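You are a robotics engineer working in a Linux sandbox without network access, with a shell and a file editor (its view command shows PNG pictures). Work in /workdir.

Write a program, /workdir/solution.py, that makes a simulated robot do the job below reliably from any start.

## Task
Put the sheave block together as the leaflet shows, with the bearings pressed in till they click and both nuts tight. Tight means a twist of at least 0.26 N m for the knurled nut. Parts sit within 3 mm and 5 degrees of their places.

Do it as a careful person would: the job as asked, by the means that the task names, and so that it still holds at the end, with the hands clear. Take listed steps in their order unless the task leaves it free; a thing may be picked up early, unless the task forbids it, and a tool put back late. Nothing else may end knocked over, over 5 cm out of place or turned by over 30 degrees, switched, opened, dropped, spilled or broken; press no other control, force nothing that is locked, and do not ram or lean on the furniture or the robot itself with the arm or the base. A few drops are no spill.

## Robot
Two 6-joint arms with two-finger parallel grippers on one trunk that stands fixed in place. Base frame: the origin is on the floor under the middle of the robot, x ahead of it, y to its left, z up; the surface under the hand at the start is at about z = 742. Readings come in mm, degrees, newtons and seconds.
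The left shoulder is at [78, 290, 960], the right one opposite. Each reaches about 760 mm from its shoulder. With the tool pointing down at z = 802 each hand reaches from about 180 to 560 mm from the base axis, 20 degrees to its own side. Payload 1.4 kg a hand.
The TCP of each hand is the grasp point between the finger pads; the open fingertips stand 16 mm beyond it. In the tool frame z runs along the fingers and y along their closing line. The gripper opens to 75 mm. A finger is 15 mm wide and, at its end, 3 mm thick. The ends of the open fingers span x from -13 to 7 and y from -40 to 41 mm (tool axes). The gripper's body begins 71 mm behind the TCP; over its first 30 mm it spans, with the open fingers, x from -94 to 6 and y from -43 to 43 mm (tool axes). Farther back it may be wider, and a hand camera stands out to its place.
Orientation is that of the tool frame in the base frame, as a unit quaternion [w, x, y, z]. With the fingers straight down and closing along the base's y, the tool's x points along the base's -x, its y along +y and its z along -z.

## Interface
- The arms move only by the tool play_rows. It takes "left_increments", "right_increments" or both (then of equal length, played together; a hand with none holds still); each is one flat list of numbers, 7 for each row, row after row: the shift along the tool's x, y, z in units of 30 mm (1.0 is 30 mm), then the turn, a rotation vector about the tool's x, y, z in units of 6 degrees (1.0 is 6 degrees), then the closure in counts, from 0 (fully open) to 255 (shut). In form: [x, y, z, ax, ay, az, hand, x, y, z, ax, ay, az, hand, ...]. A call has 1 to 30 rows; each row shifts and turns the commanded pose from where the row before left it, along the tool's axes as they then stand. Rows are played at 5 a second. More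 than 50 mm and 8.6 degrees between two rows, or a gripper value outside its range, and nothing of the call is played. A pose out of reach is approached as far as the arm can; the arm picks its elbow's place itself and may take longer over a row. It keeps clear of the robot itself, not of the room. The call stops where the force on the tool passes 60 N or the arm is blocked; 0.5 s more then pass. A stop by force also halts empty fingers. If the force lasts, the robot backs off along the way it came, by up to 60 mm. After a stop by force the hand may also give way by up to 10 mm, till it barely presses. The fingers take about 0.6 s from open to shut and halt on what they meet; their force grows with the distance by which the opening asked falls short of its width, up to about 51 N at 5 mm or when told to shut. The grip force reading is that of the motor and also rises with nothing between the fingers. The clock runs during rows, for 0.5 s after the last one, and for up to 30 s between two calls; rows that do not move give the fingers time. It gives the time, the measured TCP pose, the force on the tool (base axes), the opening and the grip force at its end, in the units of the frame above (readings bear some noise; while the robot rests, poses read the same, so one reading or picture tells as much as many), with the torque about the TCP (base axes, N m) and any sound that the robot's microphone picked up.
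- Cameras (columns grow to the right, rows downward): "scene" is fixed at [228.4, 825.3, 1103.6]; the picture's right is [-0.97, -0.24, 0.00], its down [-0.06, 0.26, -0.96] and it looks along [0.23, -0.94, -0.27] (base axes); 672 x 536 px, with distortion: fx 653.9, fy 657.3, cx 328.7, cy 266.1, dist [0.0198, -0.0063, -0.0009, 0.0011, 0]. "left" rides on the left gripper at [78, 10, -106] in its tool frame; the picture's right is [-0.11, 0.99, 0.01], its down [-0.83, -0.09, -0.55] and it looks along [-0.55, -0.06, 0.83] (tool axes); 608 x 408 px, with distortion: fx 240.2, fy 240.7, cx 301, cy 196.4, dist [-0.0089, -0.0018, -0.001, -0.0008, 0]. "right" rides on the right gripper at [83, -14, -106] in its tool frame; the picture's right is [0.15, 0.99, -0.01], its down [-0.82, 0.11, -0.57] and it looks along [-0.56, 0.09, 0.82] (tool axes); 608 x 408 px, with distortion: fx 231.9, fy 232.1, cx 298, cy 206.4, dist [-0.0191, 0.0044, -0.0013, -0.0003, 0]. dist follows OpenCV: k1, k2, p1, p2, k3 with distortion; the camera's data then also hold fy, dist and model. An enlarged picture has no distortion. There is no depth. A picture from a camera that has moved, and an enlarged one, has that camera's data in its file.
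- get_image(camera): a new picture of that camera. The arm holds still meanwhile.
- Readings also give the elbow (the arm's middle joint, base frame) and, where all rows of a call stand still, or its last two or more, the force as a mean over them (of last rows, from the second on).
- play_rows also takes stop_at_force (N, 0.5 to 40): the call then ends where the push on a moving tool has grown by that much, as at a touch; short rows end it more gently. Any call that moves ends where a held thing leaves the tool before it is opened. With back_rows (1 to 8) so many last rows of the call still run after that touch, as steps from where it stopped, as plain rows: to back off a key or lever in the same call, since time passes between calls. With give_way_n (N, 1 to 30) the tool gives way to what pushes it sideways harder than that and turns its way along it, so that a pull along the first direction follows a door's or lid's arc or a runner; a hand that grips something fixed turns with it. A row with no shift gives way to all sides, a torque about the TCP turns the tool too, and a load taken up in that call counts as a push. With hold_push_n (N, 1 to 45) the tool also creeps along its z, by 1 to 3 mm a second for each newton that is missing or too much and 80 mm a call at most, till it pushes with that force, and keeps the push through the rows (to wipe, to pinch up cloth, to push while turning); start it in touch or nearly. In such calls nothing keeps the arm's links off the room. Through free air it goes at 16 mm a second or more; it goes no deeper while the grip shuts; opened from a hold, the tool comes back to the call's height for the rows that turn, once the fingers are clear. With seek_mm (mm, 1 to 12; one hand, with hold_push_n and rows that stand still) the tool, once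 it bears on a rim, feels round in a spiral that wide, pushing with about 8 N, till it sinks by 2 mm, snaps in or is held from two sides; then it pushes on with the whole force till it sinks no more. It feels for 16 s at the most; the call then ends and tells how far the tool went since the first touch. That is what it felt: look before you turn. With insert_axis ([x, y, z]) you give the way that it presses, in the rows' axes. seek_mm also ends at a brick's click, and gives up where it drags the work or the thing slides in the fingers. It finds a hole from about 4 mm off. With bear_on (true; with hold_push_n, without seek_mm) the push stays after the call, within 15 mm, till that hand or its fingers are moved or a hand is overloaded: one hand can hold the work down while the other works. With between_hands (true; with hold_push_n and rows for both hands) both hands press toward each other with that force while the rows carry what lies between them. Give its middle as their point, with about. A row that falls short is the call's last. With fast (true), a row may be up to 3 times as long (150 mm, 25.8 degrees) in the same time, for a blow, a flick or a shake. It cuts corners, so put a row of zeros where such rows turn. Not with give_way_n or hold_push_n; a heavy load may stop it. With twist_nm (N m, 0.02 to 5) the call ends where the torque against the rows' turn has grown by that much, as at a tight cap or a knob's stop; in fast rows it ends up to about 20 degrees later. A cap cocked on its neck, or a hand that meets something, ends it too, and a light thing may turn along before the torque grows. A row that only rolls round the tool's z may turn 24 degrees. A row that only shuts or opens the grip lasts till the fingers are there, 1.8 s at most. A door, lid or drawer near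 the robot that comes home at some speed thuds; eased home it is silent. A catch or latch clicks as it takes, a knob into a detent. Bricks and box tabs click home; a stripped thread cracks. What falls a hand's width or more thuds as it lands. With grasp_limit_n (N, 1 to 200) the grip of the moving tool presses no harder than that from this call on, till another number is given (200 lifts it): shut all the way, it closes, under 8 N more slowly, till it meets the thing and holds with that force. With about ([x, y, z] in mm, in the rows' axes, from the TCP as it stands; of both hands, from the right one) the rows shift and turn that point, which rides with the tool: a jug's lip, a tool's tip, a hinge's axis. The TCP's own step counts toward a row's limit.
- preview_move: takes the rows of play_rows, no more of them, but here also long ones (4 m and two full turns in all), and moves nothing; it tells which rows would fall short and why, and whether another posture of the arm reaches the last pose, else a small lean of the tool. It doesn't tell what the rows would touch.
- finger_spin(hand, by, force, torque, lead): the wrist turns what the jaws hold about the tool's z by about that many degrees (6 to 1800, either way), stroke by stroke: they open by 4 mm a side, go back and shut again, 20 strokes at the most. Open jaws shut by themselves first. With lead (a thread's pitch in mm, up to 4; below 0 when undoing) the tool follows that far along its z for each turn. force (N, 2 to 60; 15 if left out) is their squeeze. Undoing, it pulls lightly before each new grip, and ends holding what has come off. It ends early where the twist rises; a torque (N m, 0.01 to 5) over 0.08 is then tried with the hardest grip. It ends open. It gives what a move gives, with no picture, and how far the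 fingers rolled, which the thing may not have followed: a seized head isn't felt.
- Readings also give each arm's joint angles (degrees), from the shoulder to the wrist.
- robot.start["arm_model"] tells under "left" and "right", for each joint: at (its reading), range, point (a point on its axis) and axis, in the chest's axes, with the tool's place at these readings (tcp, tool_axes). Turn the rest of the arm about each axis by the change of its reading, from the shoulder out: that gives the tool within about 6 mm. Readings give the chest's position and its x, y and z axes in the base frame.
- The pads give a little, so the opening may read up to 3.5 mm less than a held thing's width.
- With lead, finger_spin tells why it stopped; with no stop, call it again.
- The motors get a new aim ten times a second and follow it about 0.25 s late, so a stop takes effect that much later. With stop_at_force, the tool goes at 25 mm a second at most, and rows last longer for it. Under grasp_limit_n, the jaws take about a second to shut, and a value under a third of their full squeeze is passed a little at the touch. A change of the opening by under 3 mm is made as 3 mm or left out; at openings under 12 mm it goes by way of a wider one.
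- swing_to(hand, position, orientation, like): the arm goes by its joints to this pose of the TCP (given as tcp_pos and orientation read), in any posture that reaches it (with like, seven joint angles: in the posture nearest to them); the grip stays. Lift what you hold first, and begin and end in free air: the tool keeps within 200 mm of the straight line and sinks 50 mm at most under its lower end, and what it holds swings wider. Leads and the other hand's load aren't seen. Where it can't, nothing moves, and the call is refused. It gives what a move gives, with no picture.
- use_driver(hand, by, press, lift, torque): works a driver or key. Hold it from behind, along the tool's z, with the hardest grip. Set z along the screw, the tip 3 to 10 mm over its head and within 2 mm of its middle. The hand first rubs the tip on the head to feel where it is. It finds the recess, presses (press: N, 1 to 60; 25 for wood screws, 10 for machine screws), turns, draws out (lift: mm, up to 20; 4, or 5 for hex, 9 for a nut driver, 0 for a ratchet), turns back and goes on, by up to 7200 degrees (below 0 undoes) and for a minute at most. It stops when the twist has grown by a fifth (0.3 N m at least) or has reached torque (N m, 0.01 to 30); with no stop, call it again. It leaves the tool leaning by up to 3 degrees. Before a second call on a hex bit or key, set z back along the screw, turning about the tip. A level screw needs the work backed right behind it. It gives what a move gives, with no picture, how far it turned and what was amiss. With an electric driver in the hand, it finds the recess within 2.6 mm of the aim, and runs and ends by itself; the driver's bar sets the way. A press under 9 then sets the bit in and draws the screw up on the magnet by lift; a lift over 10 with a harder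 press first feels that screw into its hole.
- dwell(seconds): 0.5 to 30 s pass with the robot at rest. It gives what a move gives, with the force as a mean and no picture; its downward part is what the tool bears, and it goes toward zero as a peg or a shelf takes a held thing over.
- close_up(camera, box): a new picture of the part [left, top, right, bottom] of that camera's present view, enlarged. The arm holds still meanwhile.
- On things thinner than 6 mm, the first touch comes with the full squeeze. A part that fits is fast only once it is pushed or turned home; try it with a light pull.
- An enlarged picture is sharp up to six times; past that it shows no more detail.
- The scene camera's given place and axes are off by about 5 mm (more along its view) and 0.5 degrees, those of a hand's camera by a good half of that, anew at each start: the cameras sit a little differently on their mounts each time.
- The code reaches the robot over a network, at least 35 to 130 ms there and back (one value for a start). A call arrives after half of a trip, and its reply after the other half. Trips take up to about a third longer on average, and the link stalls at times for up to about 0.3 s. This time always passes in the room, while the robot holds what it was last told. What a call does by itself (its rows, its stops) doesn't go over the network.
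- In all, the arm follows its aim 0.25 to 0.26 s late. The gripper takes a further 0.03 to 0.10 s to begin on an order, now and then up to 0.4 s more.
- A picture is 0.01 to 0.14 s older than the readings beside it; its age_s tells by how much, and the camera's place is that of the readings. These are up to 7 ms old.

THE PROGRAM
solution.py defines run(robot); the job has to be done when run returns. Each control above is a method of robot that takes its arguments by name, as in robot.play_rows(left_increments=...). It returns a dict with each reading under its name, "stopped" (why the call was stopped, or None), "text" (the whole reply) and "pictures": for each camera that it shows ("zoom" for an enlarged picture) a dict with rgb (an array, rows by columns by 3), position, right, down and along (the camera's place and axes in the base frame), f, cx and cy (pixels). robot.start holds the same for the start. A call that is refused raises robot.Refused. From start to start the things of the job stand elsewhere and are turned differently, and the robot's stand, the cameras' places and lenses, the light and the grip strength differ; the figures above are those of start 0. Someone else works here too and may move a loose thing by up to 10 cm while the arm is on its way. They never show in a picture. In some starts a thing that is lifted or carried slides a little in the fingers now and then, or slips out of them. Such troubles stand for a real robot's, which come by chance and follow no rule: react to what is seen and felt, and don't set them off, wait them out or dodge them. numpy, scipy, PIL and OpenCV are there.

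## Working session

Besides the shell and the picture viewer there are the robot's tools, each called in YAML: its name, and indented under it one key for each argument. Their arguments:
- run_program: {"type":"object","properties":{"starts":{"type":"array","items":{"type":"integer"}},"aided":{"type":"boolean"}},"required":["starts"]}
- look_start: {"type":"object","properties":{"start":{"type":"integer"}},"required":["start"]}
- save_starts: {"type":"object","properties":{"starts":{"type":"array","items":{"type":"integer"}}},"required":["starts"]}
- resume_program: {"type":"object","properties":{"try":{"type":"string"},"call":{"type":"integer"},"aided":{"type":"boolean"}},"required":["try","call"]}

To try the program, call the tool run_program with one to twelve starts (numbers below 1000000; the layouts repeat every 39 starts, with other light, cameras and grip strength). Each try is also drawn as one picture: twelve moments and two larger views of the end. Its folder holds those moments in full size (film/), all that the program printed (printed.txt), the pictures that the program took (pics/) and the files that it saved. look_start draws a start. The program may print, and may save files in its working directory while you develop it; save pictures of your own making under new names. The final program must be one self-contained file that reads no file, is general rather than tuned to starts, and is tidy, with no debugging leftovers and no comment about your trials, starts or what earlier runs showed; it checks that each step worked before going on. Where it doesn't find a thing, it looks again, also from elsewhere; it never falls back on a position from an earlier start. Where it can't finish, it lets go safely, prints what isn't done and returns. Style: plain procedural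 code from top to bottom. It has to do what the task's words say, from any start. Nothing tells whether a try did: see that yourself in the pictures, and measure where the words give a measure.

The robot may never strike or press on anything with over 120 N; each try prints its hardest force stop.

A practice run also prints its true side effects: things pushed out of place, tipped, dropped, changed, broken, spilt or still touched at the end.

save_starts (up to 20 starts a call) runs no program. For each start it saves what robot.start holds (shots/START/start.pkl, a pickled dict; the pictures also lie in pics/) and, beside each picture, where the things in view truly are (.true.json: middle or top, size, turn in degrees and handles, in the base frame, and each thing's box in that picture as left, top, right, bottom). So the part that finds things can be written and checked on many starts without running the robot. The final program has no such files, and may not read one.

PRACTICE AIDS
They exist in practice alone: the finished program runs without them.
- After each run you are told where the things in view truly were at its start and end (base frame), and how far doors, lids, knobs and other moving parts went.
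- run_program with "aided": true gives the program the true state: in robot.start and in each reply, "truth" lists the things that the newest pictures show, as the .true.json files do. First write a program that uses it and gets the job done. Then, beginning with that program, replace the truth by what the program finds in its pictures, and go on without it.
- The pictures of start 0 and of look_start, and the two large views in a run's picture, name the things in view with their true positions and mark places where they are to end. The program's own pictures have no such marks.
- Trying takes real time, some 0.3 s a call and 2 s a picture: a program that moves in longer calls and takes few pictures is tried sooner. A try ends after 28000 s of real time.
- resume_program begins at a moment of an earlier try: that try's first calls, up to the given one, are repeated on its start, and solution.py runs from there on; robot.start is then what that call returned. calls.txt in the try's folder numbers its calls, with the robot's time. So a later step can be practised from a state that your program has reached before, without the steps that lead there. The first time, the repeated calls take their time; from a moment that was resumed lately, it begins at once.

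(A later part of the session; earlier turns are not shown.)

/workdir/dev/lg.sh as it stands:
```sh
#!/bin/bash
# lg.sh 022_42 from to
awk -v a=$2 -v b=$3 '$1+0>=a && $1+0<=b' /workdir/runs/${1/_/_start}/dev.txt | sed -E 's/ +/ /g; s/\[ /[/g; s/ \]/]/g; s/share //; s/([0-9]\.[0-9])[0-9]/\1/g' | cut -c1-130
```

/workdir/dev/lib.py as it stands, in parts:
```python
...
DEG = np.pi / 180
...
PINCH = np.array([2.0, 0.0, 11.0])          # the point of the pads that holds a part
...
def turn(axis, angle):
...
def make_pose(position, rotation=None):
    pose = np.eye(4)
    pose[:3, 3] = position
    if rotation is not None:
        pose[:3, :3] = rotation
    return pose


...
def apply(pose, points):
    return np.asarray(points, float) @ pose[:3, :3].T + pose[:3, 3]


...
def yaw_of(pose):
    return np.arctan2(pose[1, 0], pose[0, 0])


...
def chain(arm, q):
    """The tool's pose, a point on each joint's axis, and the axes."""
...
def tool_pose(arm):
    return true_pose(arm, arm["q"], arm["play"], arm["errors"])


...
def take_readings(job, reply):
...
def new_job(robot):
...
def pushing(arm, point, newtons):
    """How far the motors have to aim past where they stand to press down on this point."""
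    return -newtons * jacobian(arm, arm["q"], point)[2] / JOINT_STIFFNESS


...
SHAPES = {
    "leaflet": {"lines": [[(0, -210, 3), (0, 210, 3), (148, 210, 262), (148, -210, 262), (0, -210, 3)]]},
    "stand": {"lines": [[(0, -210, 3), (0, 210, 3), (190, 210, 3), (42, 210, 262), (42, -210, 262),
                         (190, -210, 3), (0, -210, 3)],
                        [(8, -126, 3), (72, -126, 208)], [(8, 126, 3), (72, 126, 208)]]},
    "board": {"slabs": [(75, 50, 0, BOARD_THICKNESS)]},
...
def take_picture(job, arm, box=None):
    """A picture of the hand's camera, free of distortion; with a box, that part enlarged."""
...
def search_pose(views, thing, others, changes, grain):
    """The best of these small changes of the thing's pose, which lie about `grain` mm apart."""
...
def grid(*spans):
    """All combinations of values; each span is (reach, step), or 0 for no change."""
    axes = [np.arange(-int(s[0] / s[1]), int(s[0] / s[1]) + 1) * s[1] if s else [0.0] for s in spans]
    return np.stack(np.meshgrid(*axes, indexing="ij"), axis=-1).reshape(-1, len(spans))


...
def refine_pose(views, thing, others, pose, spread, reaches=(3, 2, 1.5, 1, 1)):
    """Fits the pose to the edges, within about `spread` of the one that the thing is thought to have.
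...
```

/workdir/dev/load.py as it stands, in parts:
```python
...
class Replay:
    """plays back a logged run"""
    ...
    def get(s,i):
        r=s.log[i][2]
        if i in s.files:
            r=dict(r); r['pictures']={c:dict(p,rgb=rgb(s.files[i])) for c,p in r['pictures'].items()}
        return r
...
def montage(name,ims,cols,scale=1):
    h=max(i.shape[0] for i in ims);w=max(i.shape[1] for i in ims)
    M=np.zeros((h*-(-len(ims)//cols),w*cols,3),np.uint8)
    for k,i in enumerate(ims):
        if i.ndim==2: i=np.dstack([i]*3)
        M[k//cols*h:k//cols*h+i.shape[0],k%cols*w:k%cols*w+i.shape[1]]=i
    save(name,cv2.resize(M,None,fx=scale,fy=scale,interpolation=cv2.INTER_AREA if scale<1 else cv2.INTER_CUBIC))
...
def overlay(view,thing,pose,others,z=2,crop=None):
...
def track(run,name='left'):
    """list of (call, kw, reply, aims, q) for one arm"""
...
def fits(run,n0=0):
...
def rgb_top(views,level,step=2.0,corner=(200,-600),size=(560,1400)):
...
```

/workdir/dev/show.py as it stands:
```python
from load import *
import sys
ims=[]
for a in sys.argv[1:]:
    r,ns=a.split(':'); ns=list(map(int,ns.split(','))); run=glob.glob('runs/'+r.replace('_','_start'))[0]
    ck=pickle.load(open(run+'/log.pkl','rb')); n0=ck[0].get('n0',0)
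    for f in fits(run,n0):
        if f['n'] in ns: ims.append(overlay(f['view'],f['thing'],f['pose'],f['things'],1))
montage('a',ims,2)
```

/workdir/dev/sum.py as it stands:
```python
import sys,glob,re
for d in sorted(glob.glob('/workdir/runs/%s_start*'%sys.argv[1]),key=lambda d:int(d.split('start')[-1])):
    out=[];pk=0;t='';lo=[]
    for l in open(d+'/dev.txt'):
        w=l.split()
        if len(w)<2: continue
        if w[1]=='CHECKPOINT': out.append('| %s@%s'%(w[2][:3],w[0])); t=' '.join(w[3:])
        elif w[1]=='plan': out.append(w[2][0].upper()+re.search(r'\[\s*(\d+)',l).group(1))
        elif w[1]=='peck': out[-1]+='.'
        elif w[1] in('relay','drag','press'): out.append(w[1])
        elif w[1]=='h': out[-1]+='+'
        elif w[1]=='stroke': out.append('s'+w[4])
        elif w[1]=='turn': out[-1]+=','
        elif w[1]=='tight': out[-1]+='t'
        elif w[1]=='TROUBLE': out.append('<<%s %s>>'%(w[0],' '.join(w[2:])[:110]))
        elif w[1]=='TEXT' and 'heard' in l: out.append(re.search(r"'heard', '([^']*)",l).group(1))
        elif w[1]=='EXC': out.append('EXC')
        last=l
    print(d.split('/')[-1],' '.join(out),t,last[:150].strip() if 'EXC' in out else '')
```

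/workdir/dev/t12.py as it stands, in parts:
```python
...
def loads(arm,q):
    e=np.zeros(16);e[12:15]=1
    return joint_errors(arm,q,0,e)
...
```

run_program:
  starts: [43,116]

```text
start 43: the program ran to its end; ended at 1378 s after 1081 calls; force stops 0; side effects: walker leaflet was pushed out of place; picture: runs/025_start43/film.png
truly, at the start (base frame, mm): pulley wall plate middle [448.0, -403.0, 773.0], turned -70.0 degrees; cover plate middle [323.0, -405.0, 751.0], turned 93.0 degrees; steel pillar middle [259.0, -359.0, 760.0], turned -1.0 degrees; brass spacer middle [411.0, 40.0, 742.0], turned -83.0 degrees; brass spacer middle [456.0, -574.0, 742.0], turned 108.0 degrees; pulley sheave middle [426.0, -824.0, 746.0], turned 169.0 degrees; keeper roller middle [365.0, -216.0, 759.0], turned -58.0 degrees; thick washer middle [457.0, -107.0, 754.0], turned -111.0 degrees; brass spacer middle [374.0, -594.0, 742.0], turned 94.0 degrees; brass spacer middle [509.0, -369.0, 742.0], turned 149.0 degrees; pulley sheave middle [456.0, -632.0, 746.0], turned 174.0 degrees; keeper roller middle [429.0, -261.0, 759.0], turned 165.0 degrees; thick washer middle [438.0, -160.0, 754.0], turned 84.0 degrees; flanged bearing middle [323.0, -251.0, 745.0], turned 36.0 degrees; knurled nut middle [335.0, -767.0, 744.0], turned 114.0 degrees; flanged bearing middle [409.0, -580.0, 745.0], turned 75.0 degrees
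truly, at the end (base frame, mm): pulley wall plate middle [448.0, -403.0, 773.0], turned -70.0 degrees; cover plate middle [448.0, -402.0, 790.0], turned 110.0 degrees; steel pillar middle [447.0, -402.0, 766.0], turned 51.0 degrees; pulley sheave middle [466.0, -453.0, 762.0], turned -176.0 degrees; keeper roller middle [480.0, -491.0, 765.0], turned -98.0 degrees; thick washer middle [429.0, -352.0, 794.0], turned -126.0 degrees; pulley sheave middle [429.0, -352.0, 762.0], turned -173.0 degrees; keeper roller middle [415.0, -314.0, 765.0], turned 157.0 degrees; thick washer middle [466.0, -453.0, 794.0], turned 87.0 degrees; flanged bearing middle [466.0, -453.0, 770.0], turned -26.0 degrees; knurled nut middle [466.0, -453.0, 803.0], turned 109.0 degrees; flanged bearing middle [429.0, -352.0, 770.0], turned 93.0 degrees; knurled nut middle [429.0, -352.0, 803.0], turned -147.0 degrees; leaflet middle [426.0, 417.0, 870.0], turned 92.0 degrees; cover rest middle [325.0, -400.0, 743.0], turned -88.0 degrees
Attempt 1 at a nut failed: the nut is not where it was.
The sheave block is together: both bearings clicked and both nuts are tight.

start 116: the program ran to its end; ended at 910 s after 710 calls; force stops 0; side effects: none; picture: runs/025_start116/film.png
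truly, at the start (base frame, mm): pulley wall plate middle [559.0, -13.0, 775.0], turned -97.0 degrees; cover plate middle [455.0, -3.0, 753.0], turned 94.0 degrees; steel pillar middle [450.0, 213.0, 761.0], turned -106.0 degrees; brass spacer middle [554.0, 198.0, 744.0], turned 76.0 degrees; brass spacer middle [464.0, -169.0, 744.0], turned -86.0 degrees; pulley sheave middle [624.0, -165.0, 748.0], turned -73.0 degrees; keeper roller middle [557.0, 296.0, 769.0], turned 129.0 degrees; thick washer middle [542.0, 354.0, 756.0], turned -82.0 degrees; brass spacer middle [466.0, -226.0, 744.0], turned 165.0 degrees; brass spacer middle [625.0, 193.0, 744.0], turned 89.0 degrees; pulley sheave middle [654.0, -330.0, 748.0], turned -56.0 degrees; keeper roller middle [404.0, 139.0, 761.0], turned -89.0 degrees; thick washer middle [518.0, 303.0, 756.0], turned 98.0 degrees; flanged bearing middle [654.0, -27.0, 747.0], turned 151.0 degrees; knurled nut middle [654.0, 120.0, 746.0], turned -53.0 degrees; flanged bearing middle [526.0, -216.0, 747.0], turned -129.0 degrees
truly, at the end (base frame, mm): pulley wall plate middle [559.0, -12.0, 775.0], turned -97.0 degrees; cover plate middle [449.0, -2.0, 753.0], turned 95.0 degrees; steel pillar middle [559.0, -12.0, 767.0], turned -125.0 degrees; brass spacer middle [566.0, 41.0, 750.0], turned 61.0 degrees; pulley sheave middle [552.0, -66.0, 764.0], turned -31.0 degrees; keeper roller middle [570.0, 81.0, 767.0], turned 106.0 degrees; thick washer middle [542.0, 354.0, 756.0], turned -82.0 degrees; brass spacer middle [553.0, -66.0, 785.0], turned -175.0 degrees; brass spacer middle [566.0, 41.0, 785.0], turned 73.0 degrees; pulley sheave middle [566.0, 41.0, 764.0], turned 1.0 degrees; keeper roller middle [548.0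, -106.0, 767.0], turned -129.0 degrees; thick washer middle [518.0, 303.0, 756.0], turned 98.0 degrees; flanged bearing middle [566.0, 41.0, 772.0], turned 130.0 degrees; knurled nut middle [654.0, 120.0, 746.0], turned -53.0 degrees; flanged bearing middle [552.0, -66.0, 772.0], turned -123.0 degrees; knurled nut middle [502.0, 183.0, 746.0], turned 53.0 degrees
Attempt 1 at a spacer failed: the spacer is not where it was.
Attempt 1 at a cover failed: the cover does not sit in the fingers as it was taken.
Attempt 2 at a cover failed: the cover does not sit in the fingers as it was taken.
Attempt 3 at a cover failed: the cover sits askew in the fingers.
Attempt 4 at a cover failed: the cover sits askew in the fingers.
Attempt 5 at a cover failed: the cover sits askew in the fingers.
Attempt 6 at a cover failed: the cover sits askew in the fingers.
Attempt 7 at a cover failed: the cover sits askew in the fingers.
Attempt 8 at a cover failed: the cover does not sit in the fingers as it was taken.
Not finished, as a cover could not be fitted in 8 attempts. Still to be fitted: 1 x cover, 2 x washer, 2 x nut.
```

```bash
cd /workdir; python3 dev/sum.py 025; grep -E "^[0-9]+ (stand|leaflet|found|TEXT)" runs/025_start43/dev.txt | cut -c1-170;  grep -E "^[0-9]+ (stand|leaflet|found|TEXT)" runs/025_start116/dev.txt | cut -c1-170
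```

```text
025_start43 | spa@257 R20. | spa@278 R14. | she@298 R14.... | she@330 R36... | bea@361 R7.. press snap | bea@411 R7. press snap | spa@453 R14. | spa@474 R14. | pil@494 R7.. | rol@520 R14.. | rol@545 R14. | cov@566 R14.. | was@600 R14. | was@620 R14.. | nut@644 R14 <<650 the nut is not where it was>> R14.......... s23,,,,,,,,,,,,ttt | nut@950 R20.. s23,,,,,,,,,,,,tt t=1147 real=1795 
025_start116 | spa@117 R26 <<123 the spacer is not where it was>> R26. | spa@202 L31. | she@224 R31. | she@247 R40. | bea@270 R26. press snap | bea@307 R47. press snap | spa@344 R26. | spa@367 L31. | pil@388 drag L36.... | rol@436 R26.... | rol@473 L31. | cov@497 R40. <<518 the cover does not sit in the fingers as it was taken>> R40. <<545 the cover does not sit in the fingers as it was taken>> R40. <<572 the cover sits askew in the fingers>> R40. <<598 the cover sits askew in the fingers>> R40. <<625 the cover sits askew in the fingers>> R40. <<651 the cover sits askew in the fingers>> R40. <<679 the cover sits askew in the fingers>> R40 <<702 the cover does not sit in the fingers as it was taken>> t=660 real=858 
86 stand [321.76 413.84 737.79] 0.66
86 stand [ 551.77 -666.52  737.44] 0.6
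86 leaflet [ 542.49 -231.6   741.4 ] 0.81
86 found pl63 bo77 co75 sh69 ro76 ro72 be80 wa71 wa67 sp76 sp75 sp65 ['sheave', 'pillar', 'nut', 'bearing', 'spacer']
168 found pl60 bo73 co67 sh62 sh48 pi63 ro76 ro65 nu69 nu67 be71 be70 wa74 wa66 sp60 sp60 sp59 sp58 ['sheave']
183 stand [322.01 412.4  738.26] 0.65
183 stand [ 551.1  -665.89  740.52] 0.59
183 leaflet [ 544.28 -231.36  741.3 ] 0.79
183 found pl61 bo72 co77 sh61 sh52 pi62 ro74 ro71 nu77 nu68 be76 be75 wa65 wa61 sp72 sp61 sp57 sp57 ['sheave']
257 found pl62 bo70 co75 sh73 sh47 pi77 ro71 ro59 nu78 nu64 be83 be78 wa71 wa64 sp72 sp66 sp60 sp59 ['sheave']
408 TEXT [('heard', 'snap')]
450 TEXT [('heard', 'snap')]
708 found pl52 bo70 ['plate', 'nut']
791 found pl61 bo68 nu86 nu78 []
936 TEXT [('stopped', 'stopped in row 23 (right hand): the held thing left the tool; the commanded pose is now the measured one')]
1065 TEXT [('stopped', 'stopped in row 18 (right hand): the held thing left the tool; the commanded pose is now the measured one')]
86 stand [ 723.18 -238.27  742.53] 0.71
86 stand [384.94 726.1  738.62] 0.69
86 leaflet [692.45 194.67 744.15] 0.82
86 found pl68 bo74 co85 sh75 sh75 pi73 ro87 ro79 nu84 nu82 be72 be61 wa64 wa63 sp77 sp77 sp74 sp74 []
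117 stand [ 721.65 -239.93  738.96] 0.71
117 stand [385.04 725.33 737.6 ] 0.67
117 leaflet [691.63 193.42 741.18] 0.86
117 found pl66 bo73 co84 sh74 sh70 pi62 ro80 ro64 nu78 nu78 be66 be56 wa62 wa60 sp74 sp73 sp73 sp72 []
181 found pl72 bo75 co83 sh78 sh73 pi73 ro86 ro79 nu79 nu78 be68 be62 wa69 wa68 sp75 sp73 sp72 sp71 []
304 TEXT [('heard', 'snap')]
341 TEXT [('heard', 'snap')]
```

View /workdir/runs/025_start43/film.png

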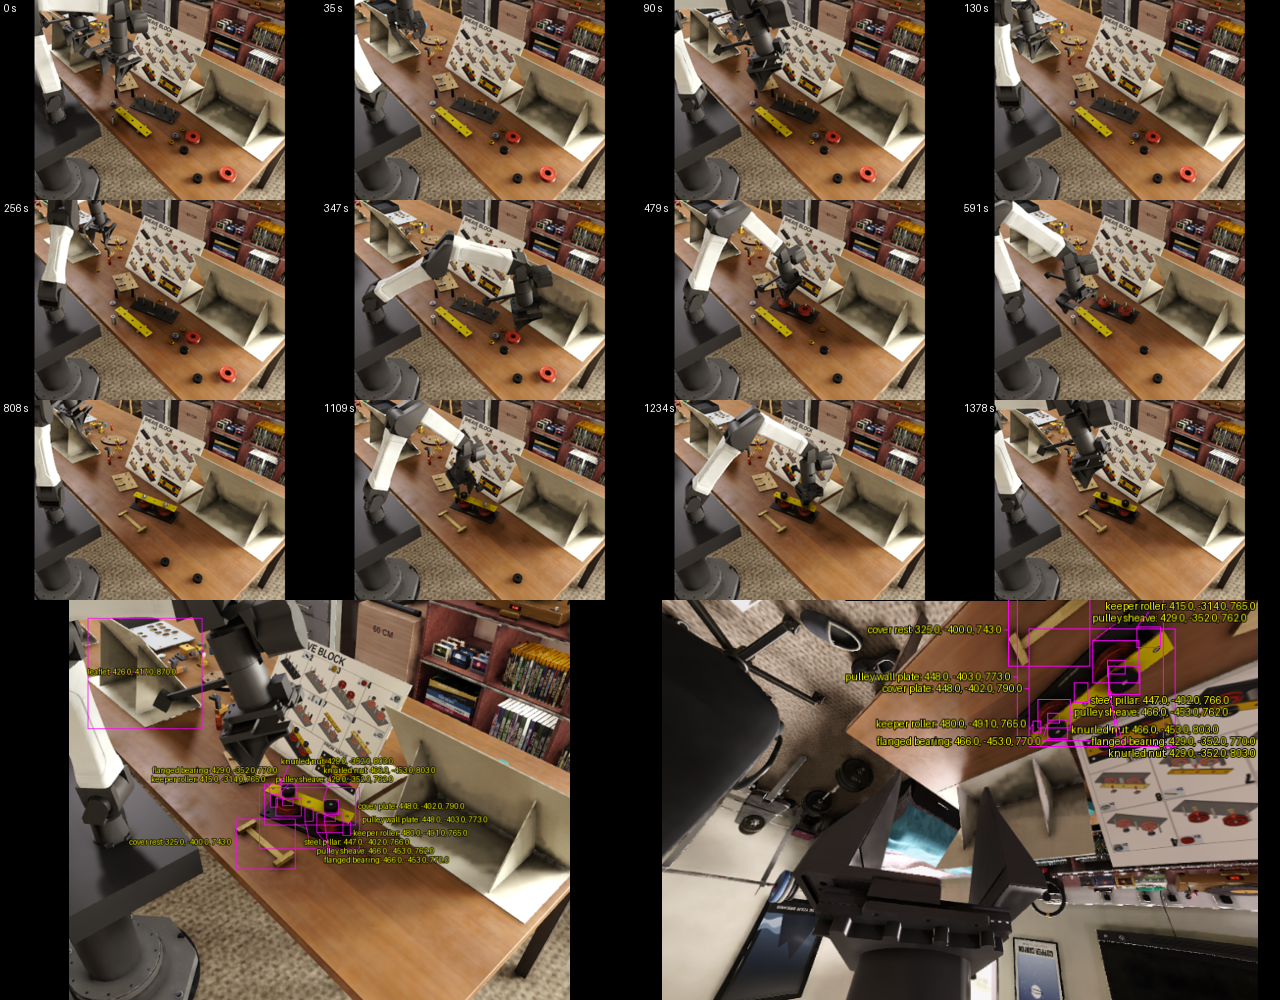

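```bash
cd /workdir && cat > dev/t49.py <<'E'
from load import *
R=Replay('runs/025_start43'); print(R.start['left_tcp_pos'],R.start['left_orientation'],R.start['right_tcp_pos'])
ims=[R.start['pictures']['left']['rgb']]
for i,(n,kw,r,dt) in enumerate(R.log[:44]):
    if n in('play_rows','swing_to'): print(i+1,n,r['left_tcp_pos'],r['left_ft_force'])
    if n=='get_image': ims.append(R.get(i)['pictures']['left']['rgb'])
montage('a',ims,3,.8)
import pickle
P=np.array([pickle.load(open('shots/%d/start.pkl'%s,'rb'))['left_tcp_pos'] for s in range(40)]); print(P.min(0),P.max(0))
E
python3 dev/t49.py
```

```text
[273.6, -24.0, 966.8] [0.005, 0.001, 1.0, -0.002] [257.7, -389.5, 1001.4]
1 swing_to [298.3, 341.0, 1064.6] [3.0, -0.2, 2.9]
2 swing_to [297.6, 341.4, 1063.5] [2.2, -0.5, 2.1]
3 play_rows [270.0, 48.2, 1059.8] [0.5, 0.7, -0.8]
12 play_rows [345.6, 20.6, 1060.7] [-2.9, 1.4, -1.7]
15 play_rows [285.6, 197.7, 1056.0] [2.5, -1.5, 1.5]
18 play_rows [339.6, 225.6, 1054.8] [-2.5, -0.1, -2.9]
27 play_rows [408.6, 297.3, 1057.5] [-3.3, 0.7, -3.9]
30 play_rows [328.0, 454.4, 1056.2] [-3.1, -2.6, -3.1]
39 play_rows [295.4, 340.5, 1064.0] [1.9, 1.4, 2.0]
42 play_rows [233.9, 509.0, 1065.5] [-1.0, -2.7, -3.1]
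[227.5 -49.7 960.2] [ 346.7  485.5 1026.2]
```

View /workdir/v/a.png

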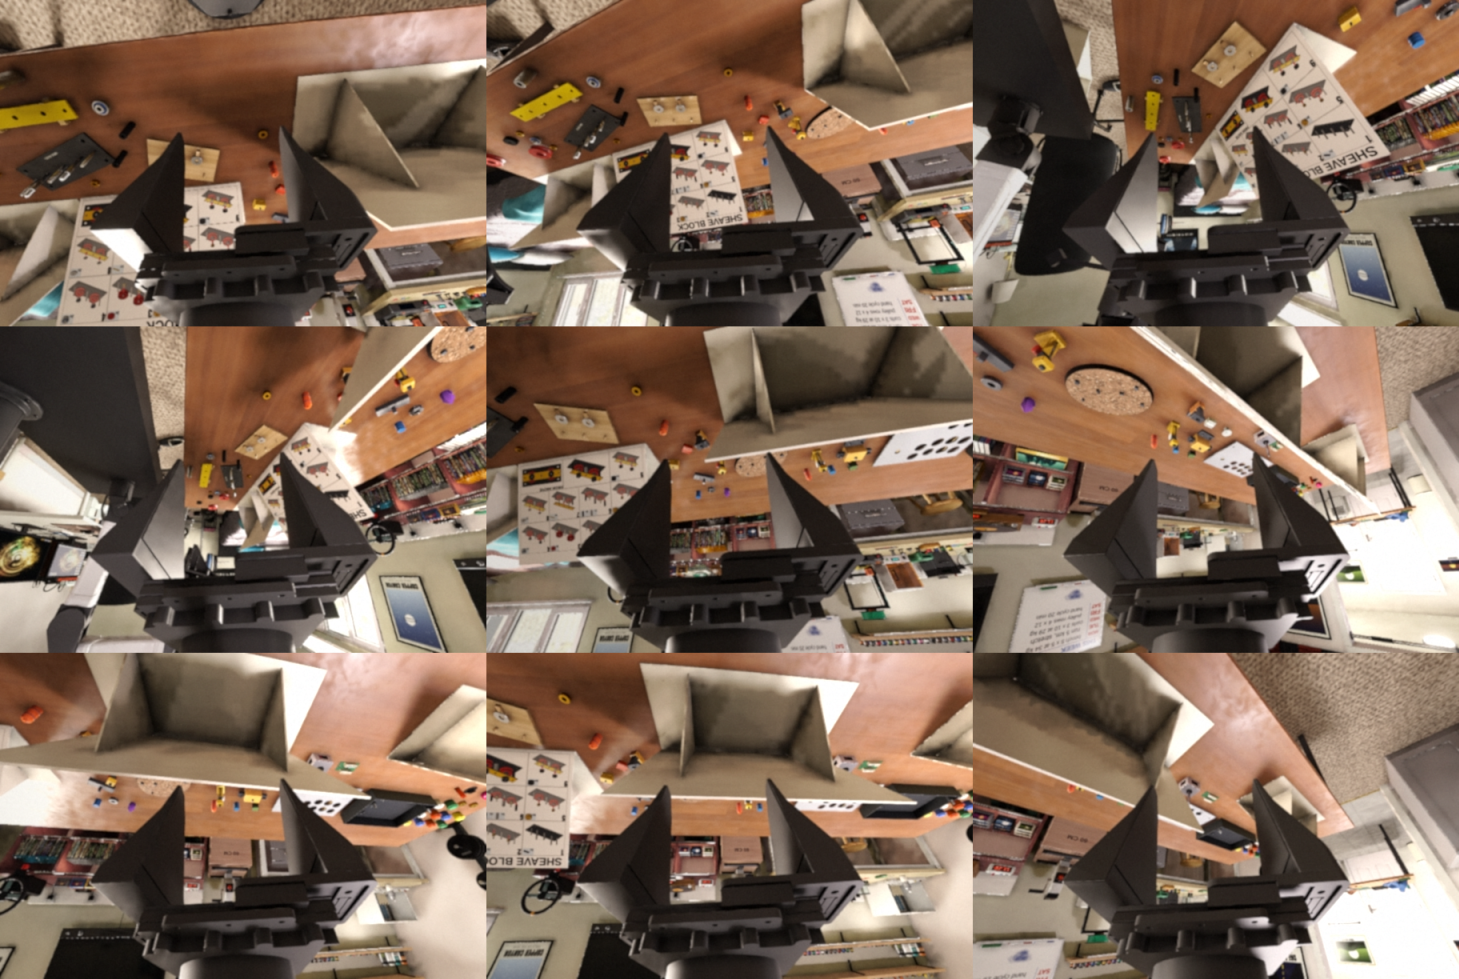

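```bash
cd /workdir && cat >> dev/load.py <<'E'
def ck(tag,n=None):
    C=pickle.load(open('/workdir/runs/'+tag.replace('_','_start')+'/cks.pkl','rb')); return pickle.loads(C[n or min(C)])
def run_views(tag,upto=99999,kinds=('get_image',)):
    R=Replay('/workdir/runs/'+tag.replace('_','_start')); job=new_job(R); c=ck(tag); V=[]; st=-1
    for a,b in zip(job['arms'],c['arms']): a.update(errors=b['errors'],blur=.004,prior=b['prior'])
    job.update({k:c[k] for k in('things','plate','table','clutter')}); arms={a['name']:a for a in job['arms']}; job['poses']=[]
    while R.n<min(upto,len(R.log)):
        n,kw,r,dt=R.log[R.n]; st+=n=='get_image'
        k='tile' if n=='close_up' and abs(kw['box'][2]-kw['box'][0]-228)<1e-6 else n
        if k in kinds: V.append(dict(take_picture(job,arms[kw['camera']],kw.get('box')),station=st,kind=k))
        else:
            R.n+=1
            if n in('play_rows','swing_to'):
                take_readings(job,r); a=arms[kw.get('hand') or ('left' if 'left_increments' in kw else 'right')]; job['poses'].append((R.n,a,tool_pose(a),r))
    return job,V
E
cat > dev/t50.py <<'E'
from load import *
job,V=run_views('025_43'); print([(v['n'],v['arm']['name'][0],*np.int32(v['tool'][:3,3]).tolist()) for v in V if v['n']>86 and v['arm']['name']=='left'])
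ims=[rgb_top([v for v in V if a<v['n']<b],740,3,(100,-1100),(700,2500)) for a,b in((0,86),(650,800))]
montage('a',ims,1,1.6)
E
python3 dev/t50.py
```

```text
[(89, 'l', 448, 285, 942), (98, 'l', 428, 45, 943), (107, 'l', 218, 60, 961), (187, 'l', 399, 23, 941), (196, 'l', 195, 57, 960), (656, 'l', 280, 51, 1060), (665, 'l', 344, 233, 1057), (674, 'l', 326, 465, 1056), (712, 'l', 451, 300, 941), (721, 'l', 438, 55, 941), (730, 'l', 228, 62, 959)]
```

View /workdir/v/a.png

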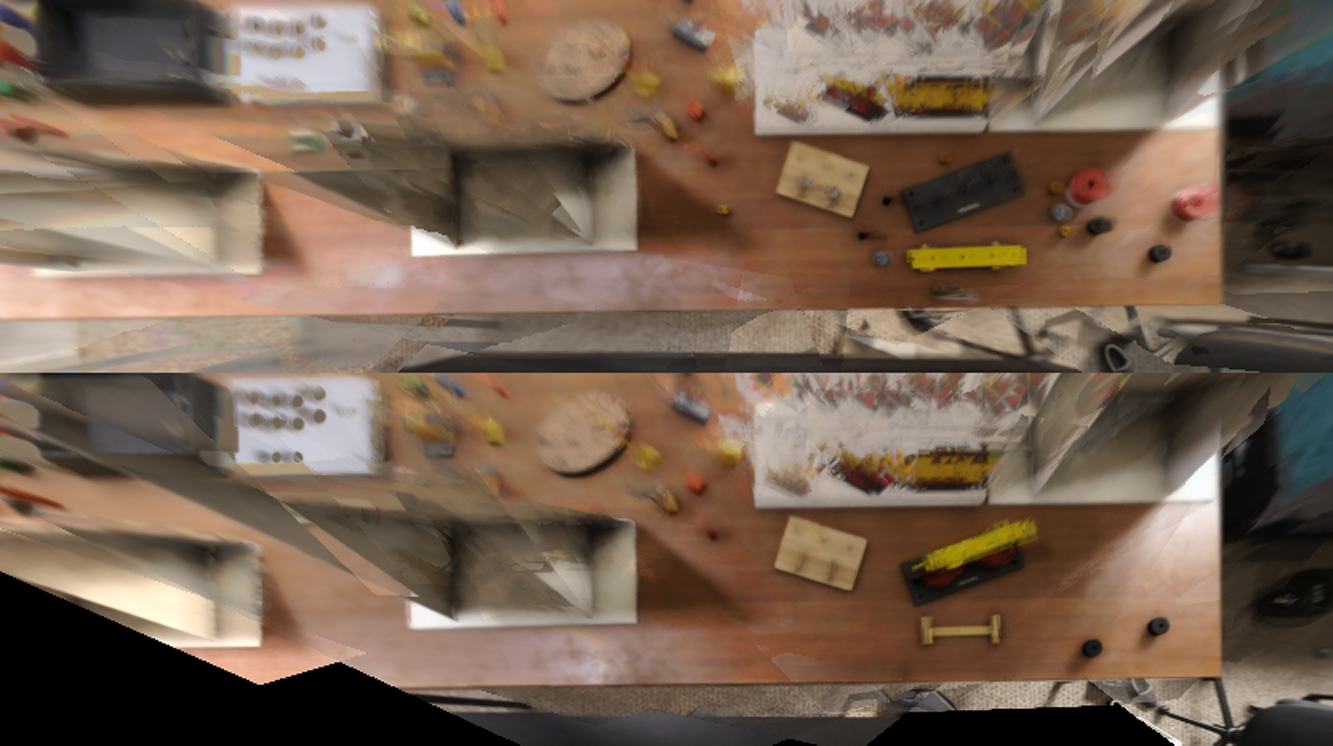

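```bash
cd /workdir && cat > dev/t51.py <<'E'
from load import *
job,V=run_views('025_43'); R=Replay('runs/025_start43'); j0=new_job(R); a=j0['arms'][0]; a['errors']=job['arms'][0]['errors']; a['blur']=.004
class F:
    def get_image(s,**k): return R.start
j0['robot']=F(); v0=take_picture(j0,a)
print(job['plate']['pose'][:3,3])
t={'shape':SHAPES['stand'],'pose':make_pose((322,413,738),turn('z',2*DEG))}
for v in [v0]+[v for v in V if v['arm']['name']=='left']:
    p=search_pose([v],t,[],grid((40,3),(70,3),0,0,0,(.1,.01)),4); p,sh,_=refine_pose([v],t,[],p,[50,50,.1,1e-4,1e-4,1])
    if sh>.55: print(v['n'],p[:2,3],round(yaw_of(p)/DEG,1),round(sh,2),end='; ')
print([(n,r['left_ft_force']) for n,a,p,r in job['poses'] if a['name']=='left' and np.linalg.norm(r['left_ft_force'])>7])
E
python3 dev/t51.py; ls runs/025_start43 runs/025_start43/film
```

```text
[ 434.87 -405.62  738.67]
4 [319.79 411.52] 1.5 0.63; 16 [326.93 400.02] 1.9 0.61; 19 [322.32 412.92] 1.5 0.65; 31 [321.9  412.59] 1.6 0.75; 40 [321.88 412.1 ] 1.6 0.72; 43 [323.5  414.09] 1.7 0.8; 98 [324.36 412.36] 1.0 0.89; 107 [322.76 412.05] 1.3 0.74; 187 [323.53 411.59] 0.9 0.93; 196 [322.67 412.73] 1.1 0.79; 656 [325.51 414.6 ] 0.5 0.85; 665 [322.07 413.62] 1.4 0.66; 674 [322.37 414.28] 1.5 0.77; 721 [324.29 412.33] 0.9 0.92; 730 [321.68 411.49] 1.4 0.71; [(186, [-5.1, 5.2, -2.3])]
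runs/025_start43:
calls.txt
cks.pkl
dev.txt
film
film.png
fits.pkl
log.pkl
pics
printed.txt
solution.py

runs/025_start43/film:
00_0s.png
01_35s.png
02_90s.png
03_130s.png
04_256s.png
05_347s.png
06_479s.png
07_591s.png
08_808s.png
09_1109s.png
10_1234s.png
11_1378s.png
```

```bash
cd /workdir && cat >> dev/t51.py <<'E'
ims=[overlay(v0,t,t['pose'],[],1)]
for f in ('00_0s','01_35s','11_1378s'):
    im=rgb('runs/025_start43/film/%s.png'%f); ims.append(cv2.resize(im,(int(im.shape[1]*408/im.shape[0]),408)))
montage('a',ims,2)
E
python3 dev/t51.py >/dev/null
```

```text
(no output)
```

View /workdir/v/a.png

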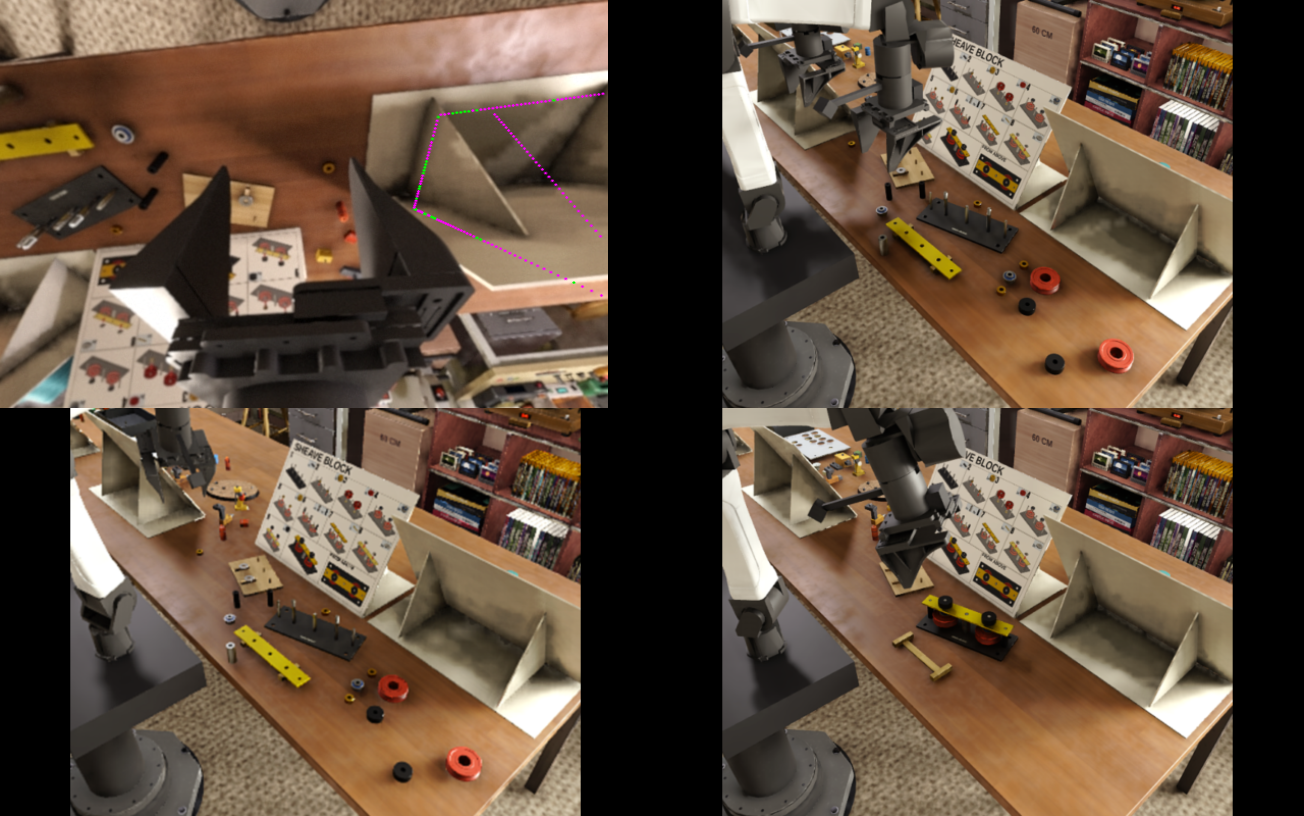

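```bash
cd /workdir && dev/lg.sh 025_116 388 408; dev/lg.sh 025_116 497 520;  dev/lg.sh 025_116 552 573; python3 dev/show.py 025_116:507,515,518,572
```

```text
388 seat spacer 0.8 [0.1 -0.2 -0.9 -0.7 0.3 0.]
388 seat spacer 0.4 [0.1 -0.0 -5.1 -0. 0.1 -0.]
388 CHECKPOINT pillar t=519 real=666
388 drag left 36.0 [-8.6 -5. 0.]
391 look plate 0.6 [0.5 -0.9 0.1 -0.0 0.2 -0.0]
392 settle [-2.2 0.2 -2.3]
393 settle [-0.7 0.3 -1.3]
395 [-1.3 -1.1 -0.] [6.5, -3.5, 0.7]
396 [-1.8 -1.5 0.] [8.2, -3.2, 0.2]
397 [-2.7 -2.0 0.] [9.1, -1.6, -0.6]
398 [-3.7 -2.3 0.] [10.3, -2.4, -0.3]
401 look plate 0.6 [1.6 -2.2 -0.3 -0.1 0.1 0.0]
401 plan left 4.4 [36. -12.5 -31.9] 0
404 look pillar 0.9 [-0.3 1.0 0.5 0.0 -0. -0.]
406 look pillar 0.8 [-0.1 -0. 0.1 0.0 -0.0 0.]
407 settle [-2.1 0.2 -2.0]
408 settle [-2. -0.0 -2.3]
497 seat roller 0.9 [0.1 -0.2 -1.3 -0.0 0.0 0.]
497 seat roller 0.9 [0.1 -0.2 -4.9 -0.0 0.1 0.]
497 CHECKPOINT cover t=660 real=858
497 plan right 6.1 [40. 94.2 82.7] 0
501 look cover 0.9 [1.4 0.7 0.0 -0.0 -0.1 0.1]
503 look cover 0.8 [-0.0 0.3 0.1 -0.0 -0.1 0.0]
504 settle [-0.8 1.6 -1.4]
505 settle [0.4 -0.8 0.]
506 shut 33.5 58.1
508 held cover 0.7 [0.9 -0.1 0.0 -0.1 -0.0 -0.0]
511 look plate 0.5 [-1.2 1.2 0.8 0.1 -0.0 -0.1]
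513 look plate 0.6 [-0.5 -1.3 0.0 -0.2 -0.1 0.0]
514 held cover 0.6 [-0.2 -0.0 0.1 0.0 -0.0 0.0]
516 peck [-18.9 9.7 -13.1] [-1.8 1.0 3.2]
517 look plate 0.5 [-0.9 0.6 -0.8 0.1 0.2 -0.0]
518 held cover 0.2 [3.0 -1.0 -0.1 0.0 0.6 0.3]
518 TROUBLE the cover does not sit in the fingers as it was taken
552 plan right 5.9 [40. 94.2 82.7] 0
555 look cover 0.8 [5.6 -0.7 -0.1 -0.0 -0.0 0.3]
557 look cover 0.8 [0.4 0.6 0.3 -0.0 0.0 0.0]
558 settle [-1.8 2.7 -2.9]
559 settle [-1.2 0.4 -1.3]
560 shut 33.7 57.6
562 held cover 0.7 [0.5 -0.1 0.3 -0.0 0.0 -0.1]
565 look plate 0.5 [2.8 0.6 0.5 0.0 -0.1 0.2]
567 look plate 0.6 [-1.0 -1.2 -0.0 -0.2 -0.0 -0.1]
568 held cover 0.7 [-0.1 0.0 0.1 0.0 0. 0.0]
570 peck [-20.8 7.7 -14.0] [-1. -0.3 2.9]
571 look plate 0.5 [-0.8 0.1 -0.9 0.2 0.1 -0.1]
572 held cover 0.7 [-0.0 0. 0.0 0.0 0. 0.]
572 miss [-22.1 5.6 0.] 0.4 [-20.3 8.3 -13.0]
572 TROUBLE the cover sits askew in the fingers
```

View /workdir/v/a.png

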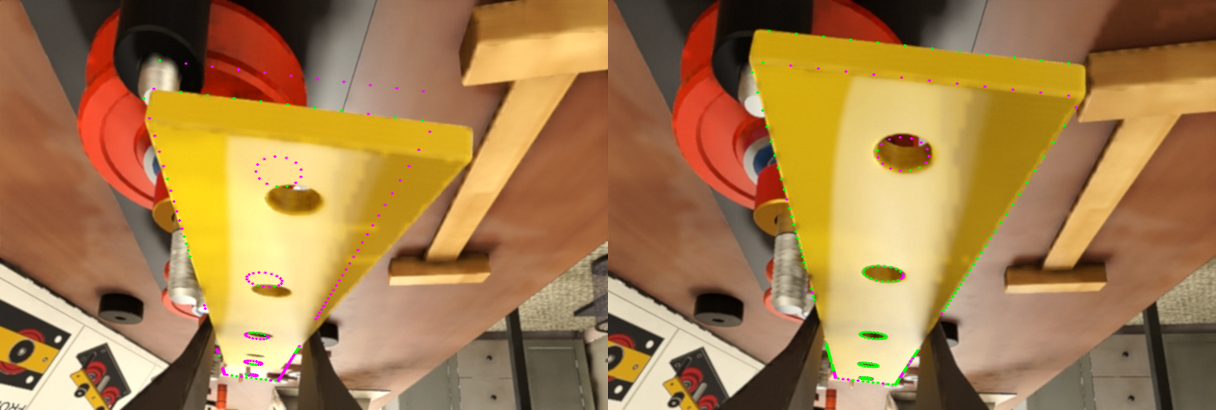

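```bash
cd /workdir && cat > dev/t52.py <<'E'
from load import *
arm,out=track('runs/025_start116','right')
for n,kw,r,aims,q in out:
    if 563<=n<=570: print(n,aims[0]/DEG,aims[-1]/DEG,(q-aims[-1])/DEG)
    if n in(569,570): print(r['text'][:330])
print(ck('025_116')['arms'][1]['errors'][:6]/DEG,ck('025_116',497)['arms'][1]['lag']/DEG)
E
python3 dev/t52.py
```

```text
563 [30.86 43.64 77.69 40.49 33.15 62.08] [25.45 54.69 62.07 40.93 30.35 53.88] [ 0.18 -0.45  1.32  0.54 -0.3   0.4 ]
564 [25.45 54.69 62.07 40.93 30.35 53.88] [25.45 54.69 62.07 40.93 30.35 53.88] [ 0.18  0.07  0.8   0.66 -0.34  0.38]
566 [25.04 57.34 58.75 43.41 30.67 55.24] [23.66 65.92 41.13 51.56 31.96 57.01] [ 0.57 -0.23  1.47  3.55 -0.57 -0.99]
569 [23.29 63.29 42.25 50.31 30.81 55.5 ] [23.29 63.29 42.25 50.31 30.81 55.5 ] [0.88 2.02 0.95 4.27 0.53 0.24]
time: 746.7
left_tcp_pos: [226.0, 508.1, 1064.7]
left_orientation: [0.131, -0.409, 0.897, 0.105]
left_ft_force: [-1.5, -2.0, -2.2]
left_moment: [-0.03, -0.01, -0.01]
left_finger_gap: 25.9
left_gripper_force: 0.0
left_joint angles: [-48.3, -6.0, 0.0, 90.5, 76.8, 94.9, -0.1]
left_elbow: [55.0, 293.7, 1223.0]
right_tcp_pos: [544.4,
570 [24.23 65.5  44.26 49.45 31.83 56.9 ] [24.24 66.3  46.8  46.1  31.82 56.89] [ 0.13 -0.99 -0.7   5.09  0.25 -0.89]
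time: 749.1
left_tcp_pos: [226.0, 508.1, 1064.7]
left_orientation: [0.131, -0.409, 0.897, 0.105]
left_ft_force: [-0.8, -2.7, -2.7]
left_moment: [-0.02, 0.03, -0.05]
left_finger_gap: 25.9
left_gripper_force: 0.1
left_joint angles: [-48.3, -6.0, 0.0, 90.5, 76.8, 94.9, -0.1]
left_elbow: [55.0, 293.7, 1223.0]
right_tcp_pos: [543.2, 
[-0.74 -0.19 -0.03 -1.03  2.43 -4.58] [0.19 0.85 0.56 0.33 0.43 0.49]
```

```bash
cd /workdir && cat > dev/t53.py <<'E'
from load import *
import collections,re
for b in pickle.load(open('runs/025_start116/fits.pkl','rb')):
    f=pickle.loads(b)
    if f['tag']=='held' and f['n'] in(508,514,562,568): print(f['n'],'cover foot over plate foot',f['pose'][2,3]-f['things'][0]['pose'][2,3])
W=collections.defaultdict(list)
for run in glob.glob('runs/02[25]_start*'):
    kinds={}; L=open(run+'/dev.txt').read().split('\n')
    for l in L:
        w=l.split()
        if len(w)>2 and w[1]=='CHECKPOINT': kind=w[2]
        if len(w)>2 and w[1]=='shut': kinds[int(w[0])+1]=kind
    for name in('left','right'):
        arm,out=track(run,name)
        rec=[]
        for n,kw,r,aims,q in out:
            if n in kinds and len(aims)>3 and (aims[-1]-aims[0])[1]<-2*DEG:
                arm['q']=q; p=pushing(arm,apply(chain(arm,q)[0],PINCH),1.0); rec.append((kinds[n],(q-aims[-1])[1],p[1]))
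        base=[m for k,m,p in rec if k in('spacer','washer','roller')]
        for k,m,p in rec:
            if base: W[k].append((m-np.median(base))/p)
for k,v in W.items(): print(k,np.array(v).round(1))
E
python3 dev/t53.py
```

```text
508 cover foot over plate foot 77.58616959040967
514 cover foot over plate foot 70.40330993151042
562 cover foot over plate foot 79.63522637913411
568 cover foot over plate foot 69.77930504509061
spacer [-0.5  0.5 -1.5  0.4  0.5  0.9  1.1  0.1  0.6  0.  -0.2  0.2  0.   0.   0.5  0.4 -0.1  0.   0.   0.3  0.4 -0.5  0.   0.   0.4 -0.5  0.   0.   0.6  0.1 -0.3  0.2]
bearing [ 0.7  0.4 -1.5 -0.   1.3  1.2 -0.2 -0.   0.5  0.3  1.2 -0.3  0.6  1.2]
pillar [-1.3 -1.5  1.4 -0.1 -0.7  1.1]
sheave [ 0.2 -0.   0.4  1.6  1.3  1.4 -0.3 -0.1  1.   0.3  2.1  1.5  0.8  0.3  1.1  0.3]
roller [-0.5 -1.  -0.3 -0.5  1.1 -0.2 -0.1 -0.3]
cover [1.  1.7 2.4 2.6 2.3 1.5 2.5 2.4 2.  2.  2.8]
washer [-0.5 -0.1 -0.9  0.  -0.   0. ]
nut [ 0.3  0.1  0.7 -0.   1.4]
```

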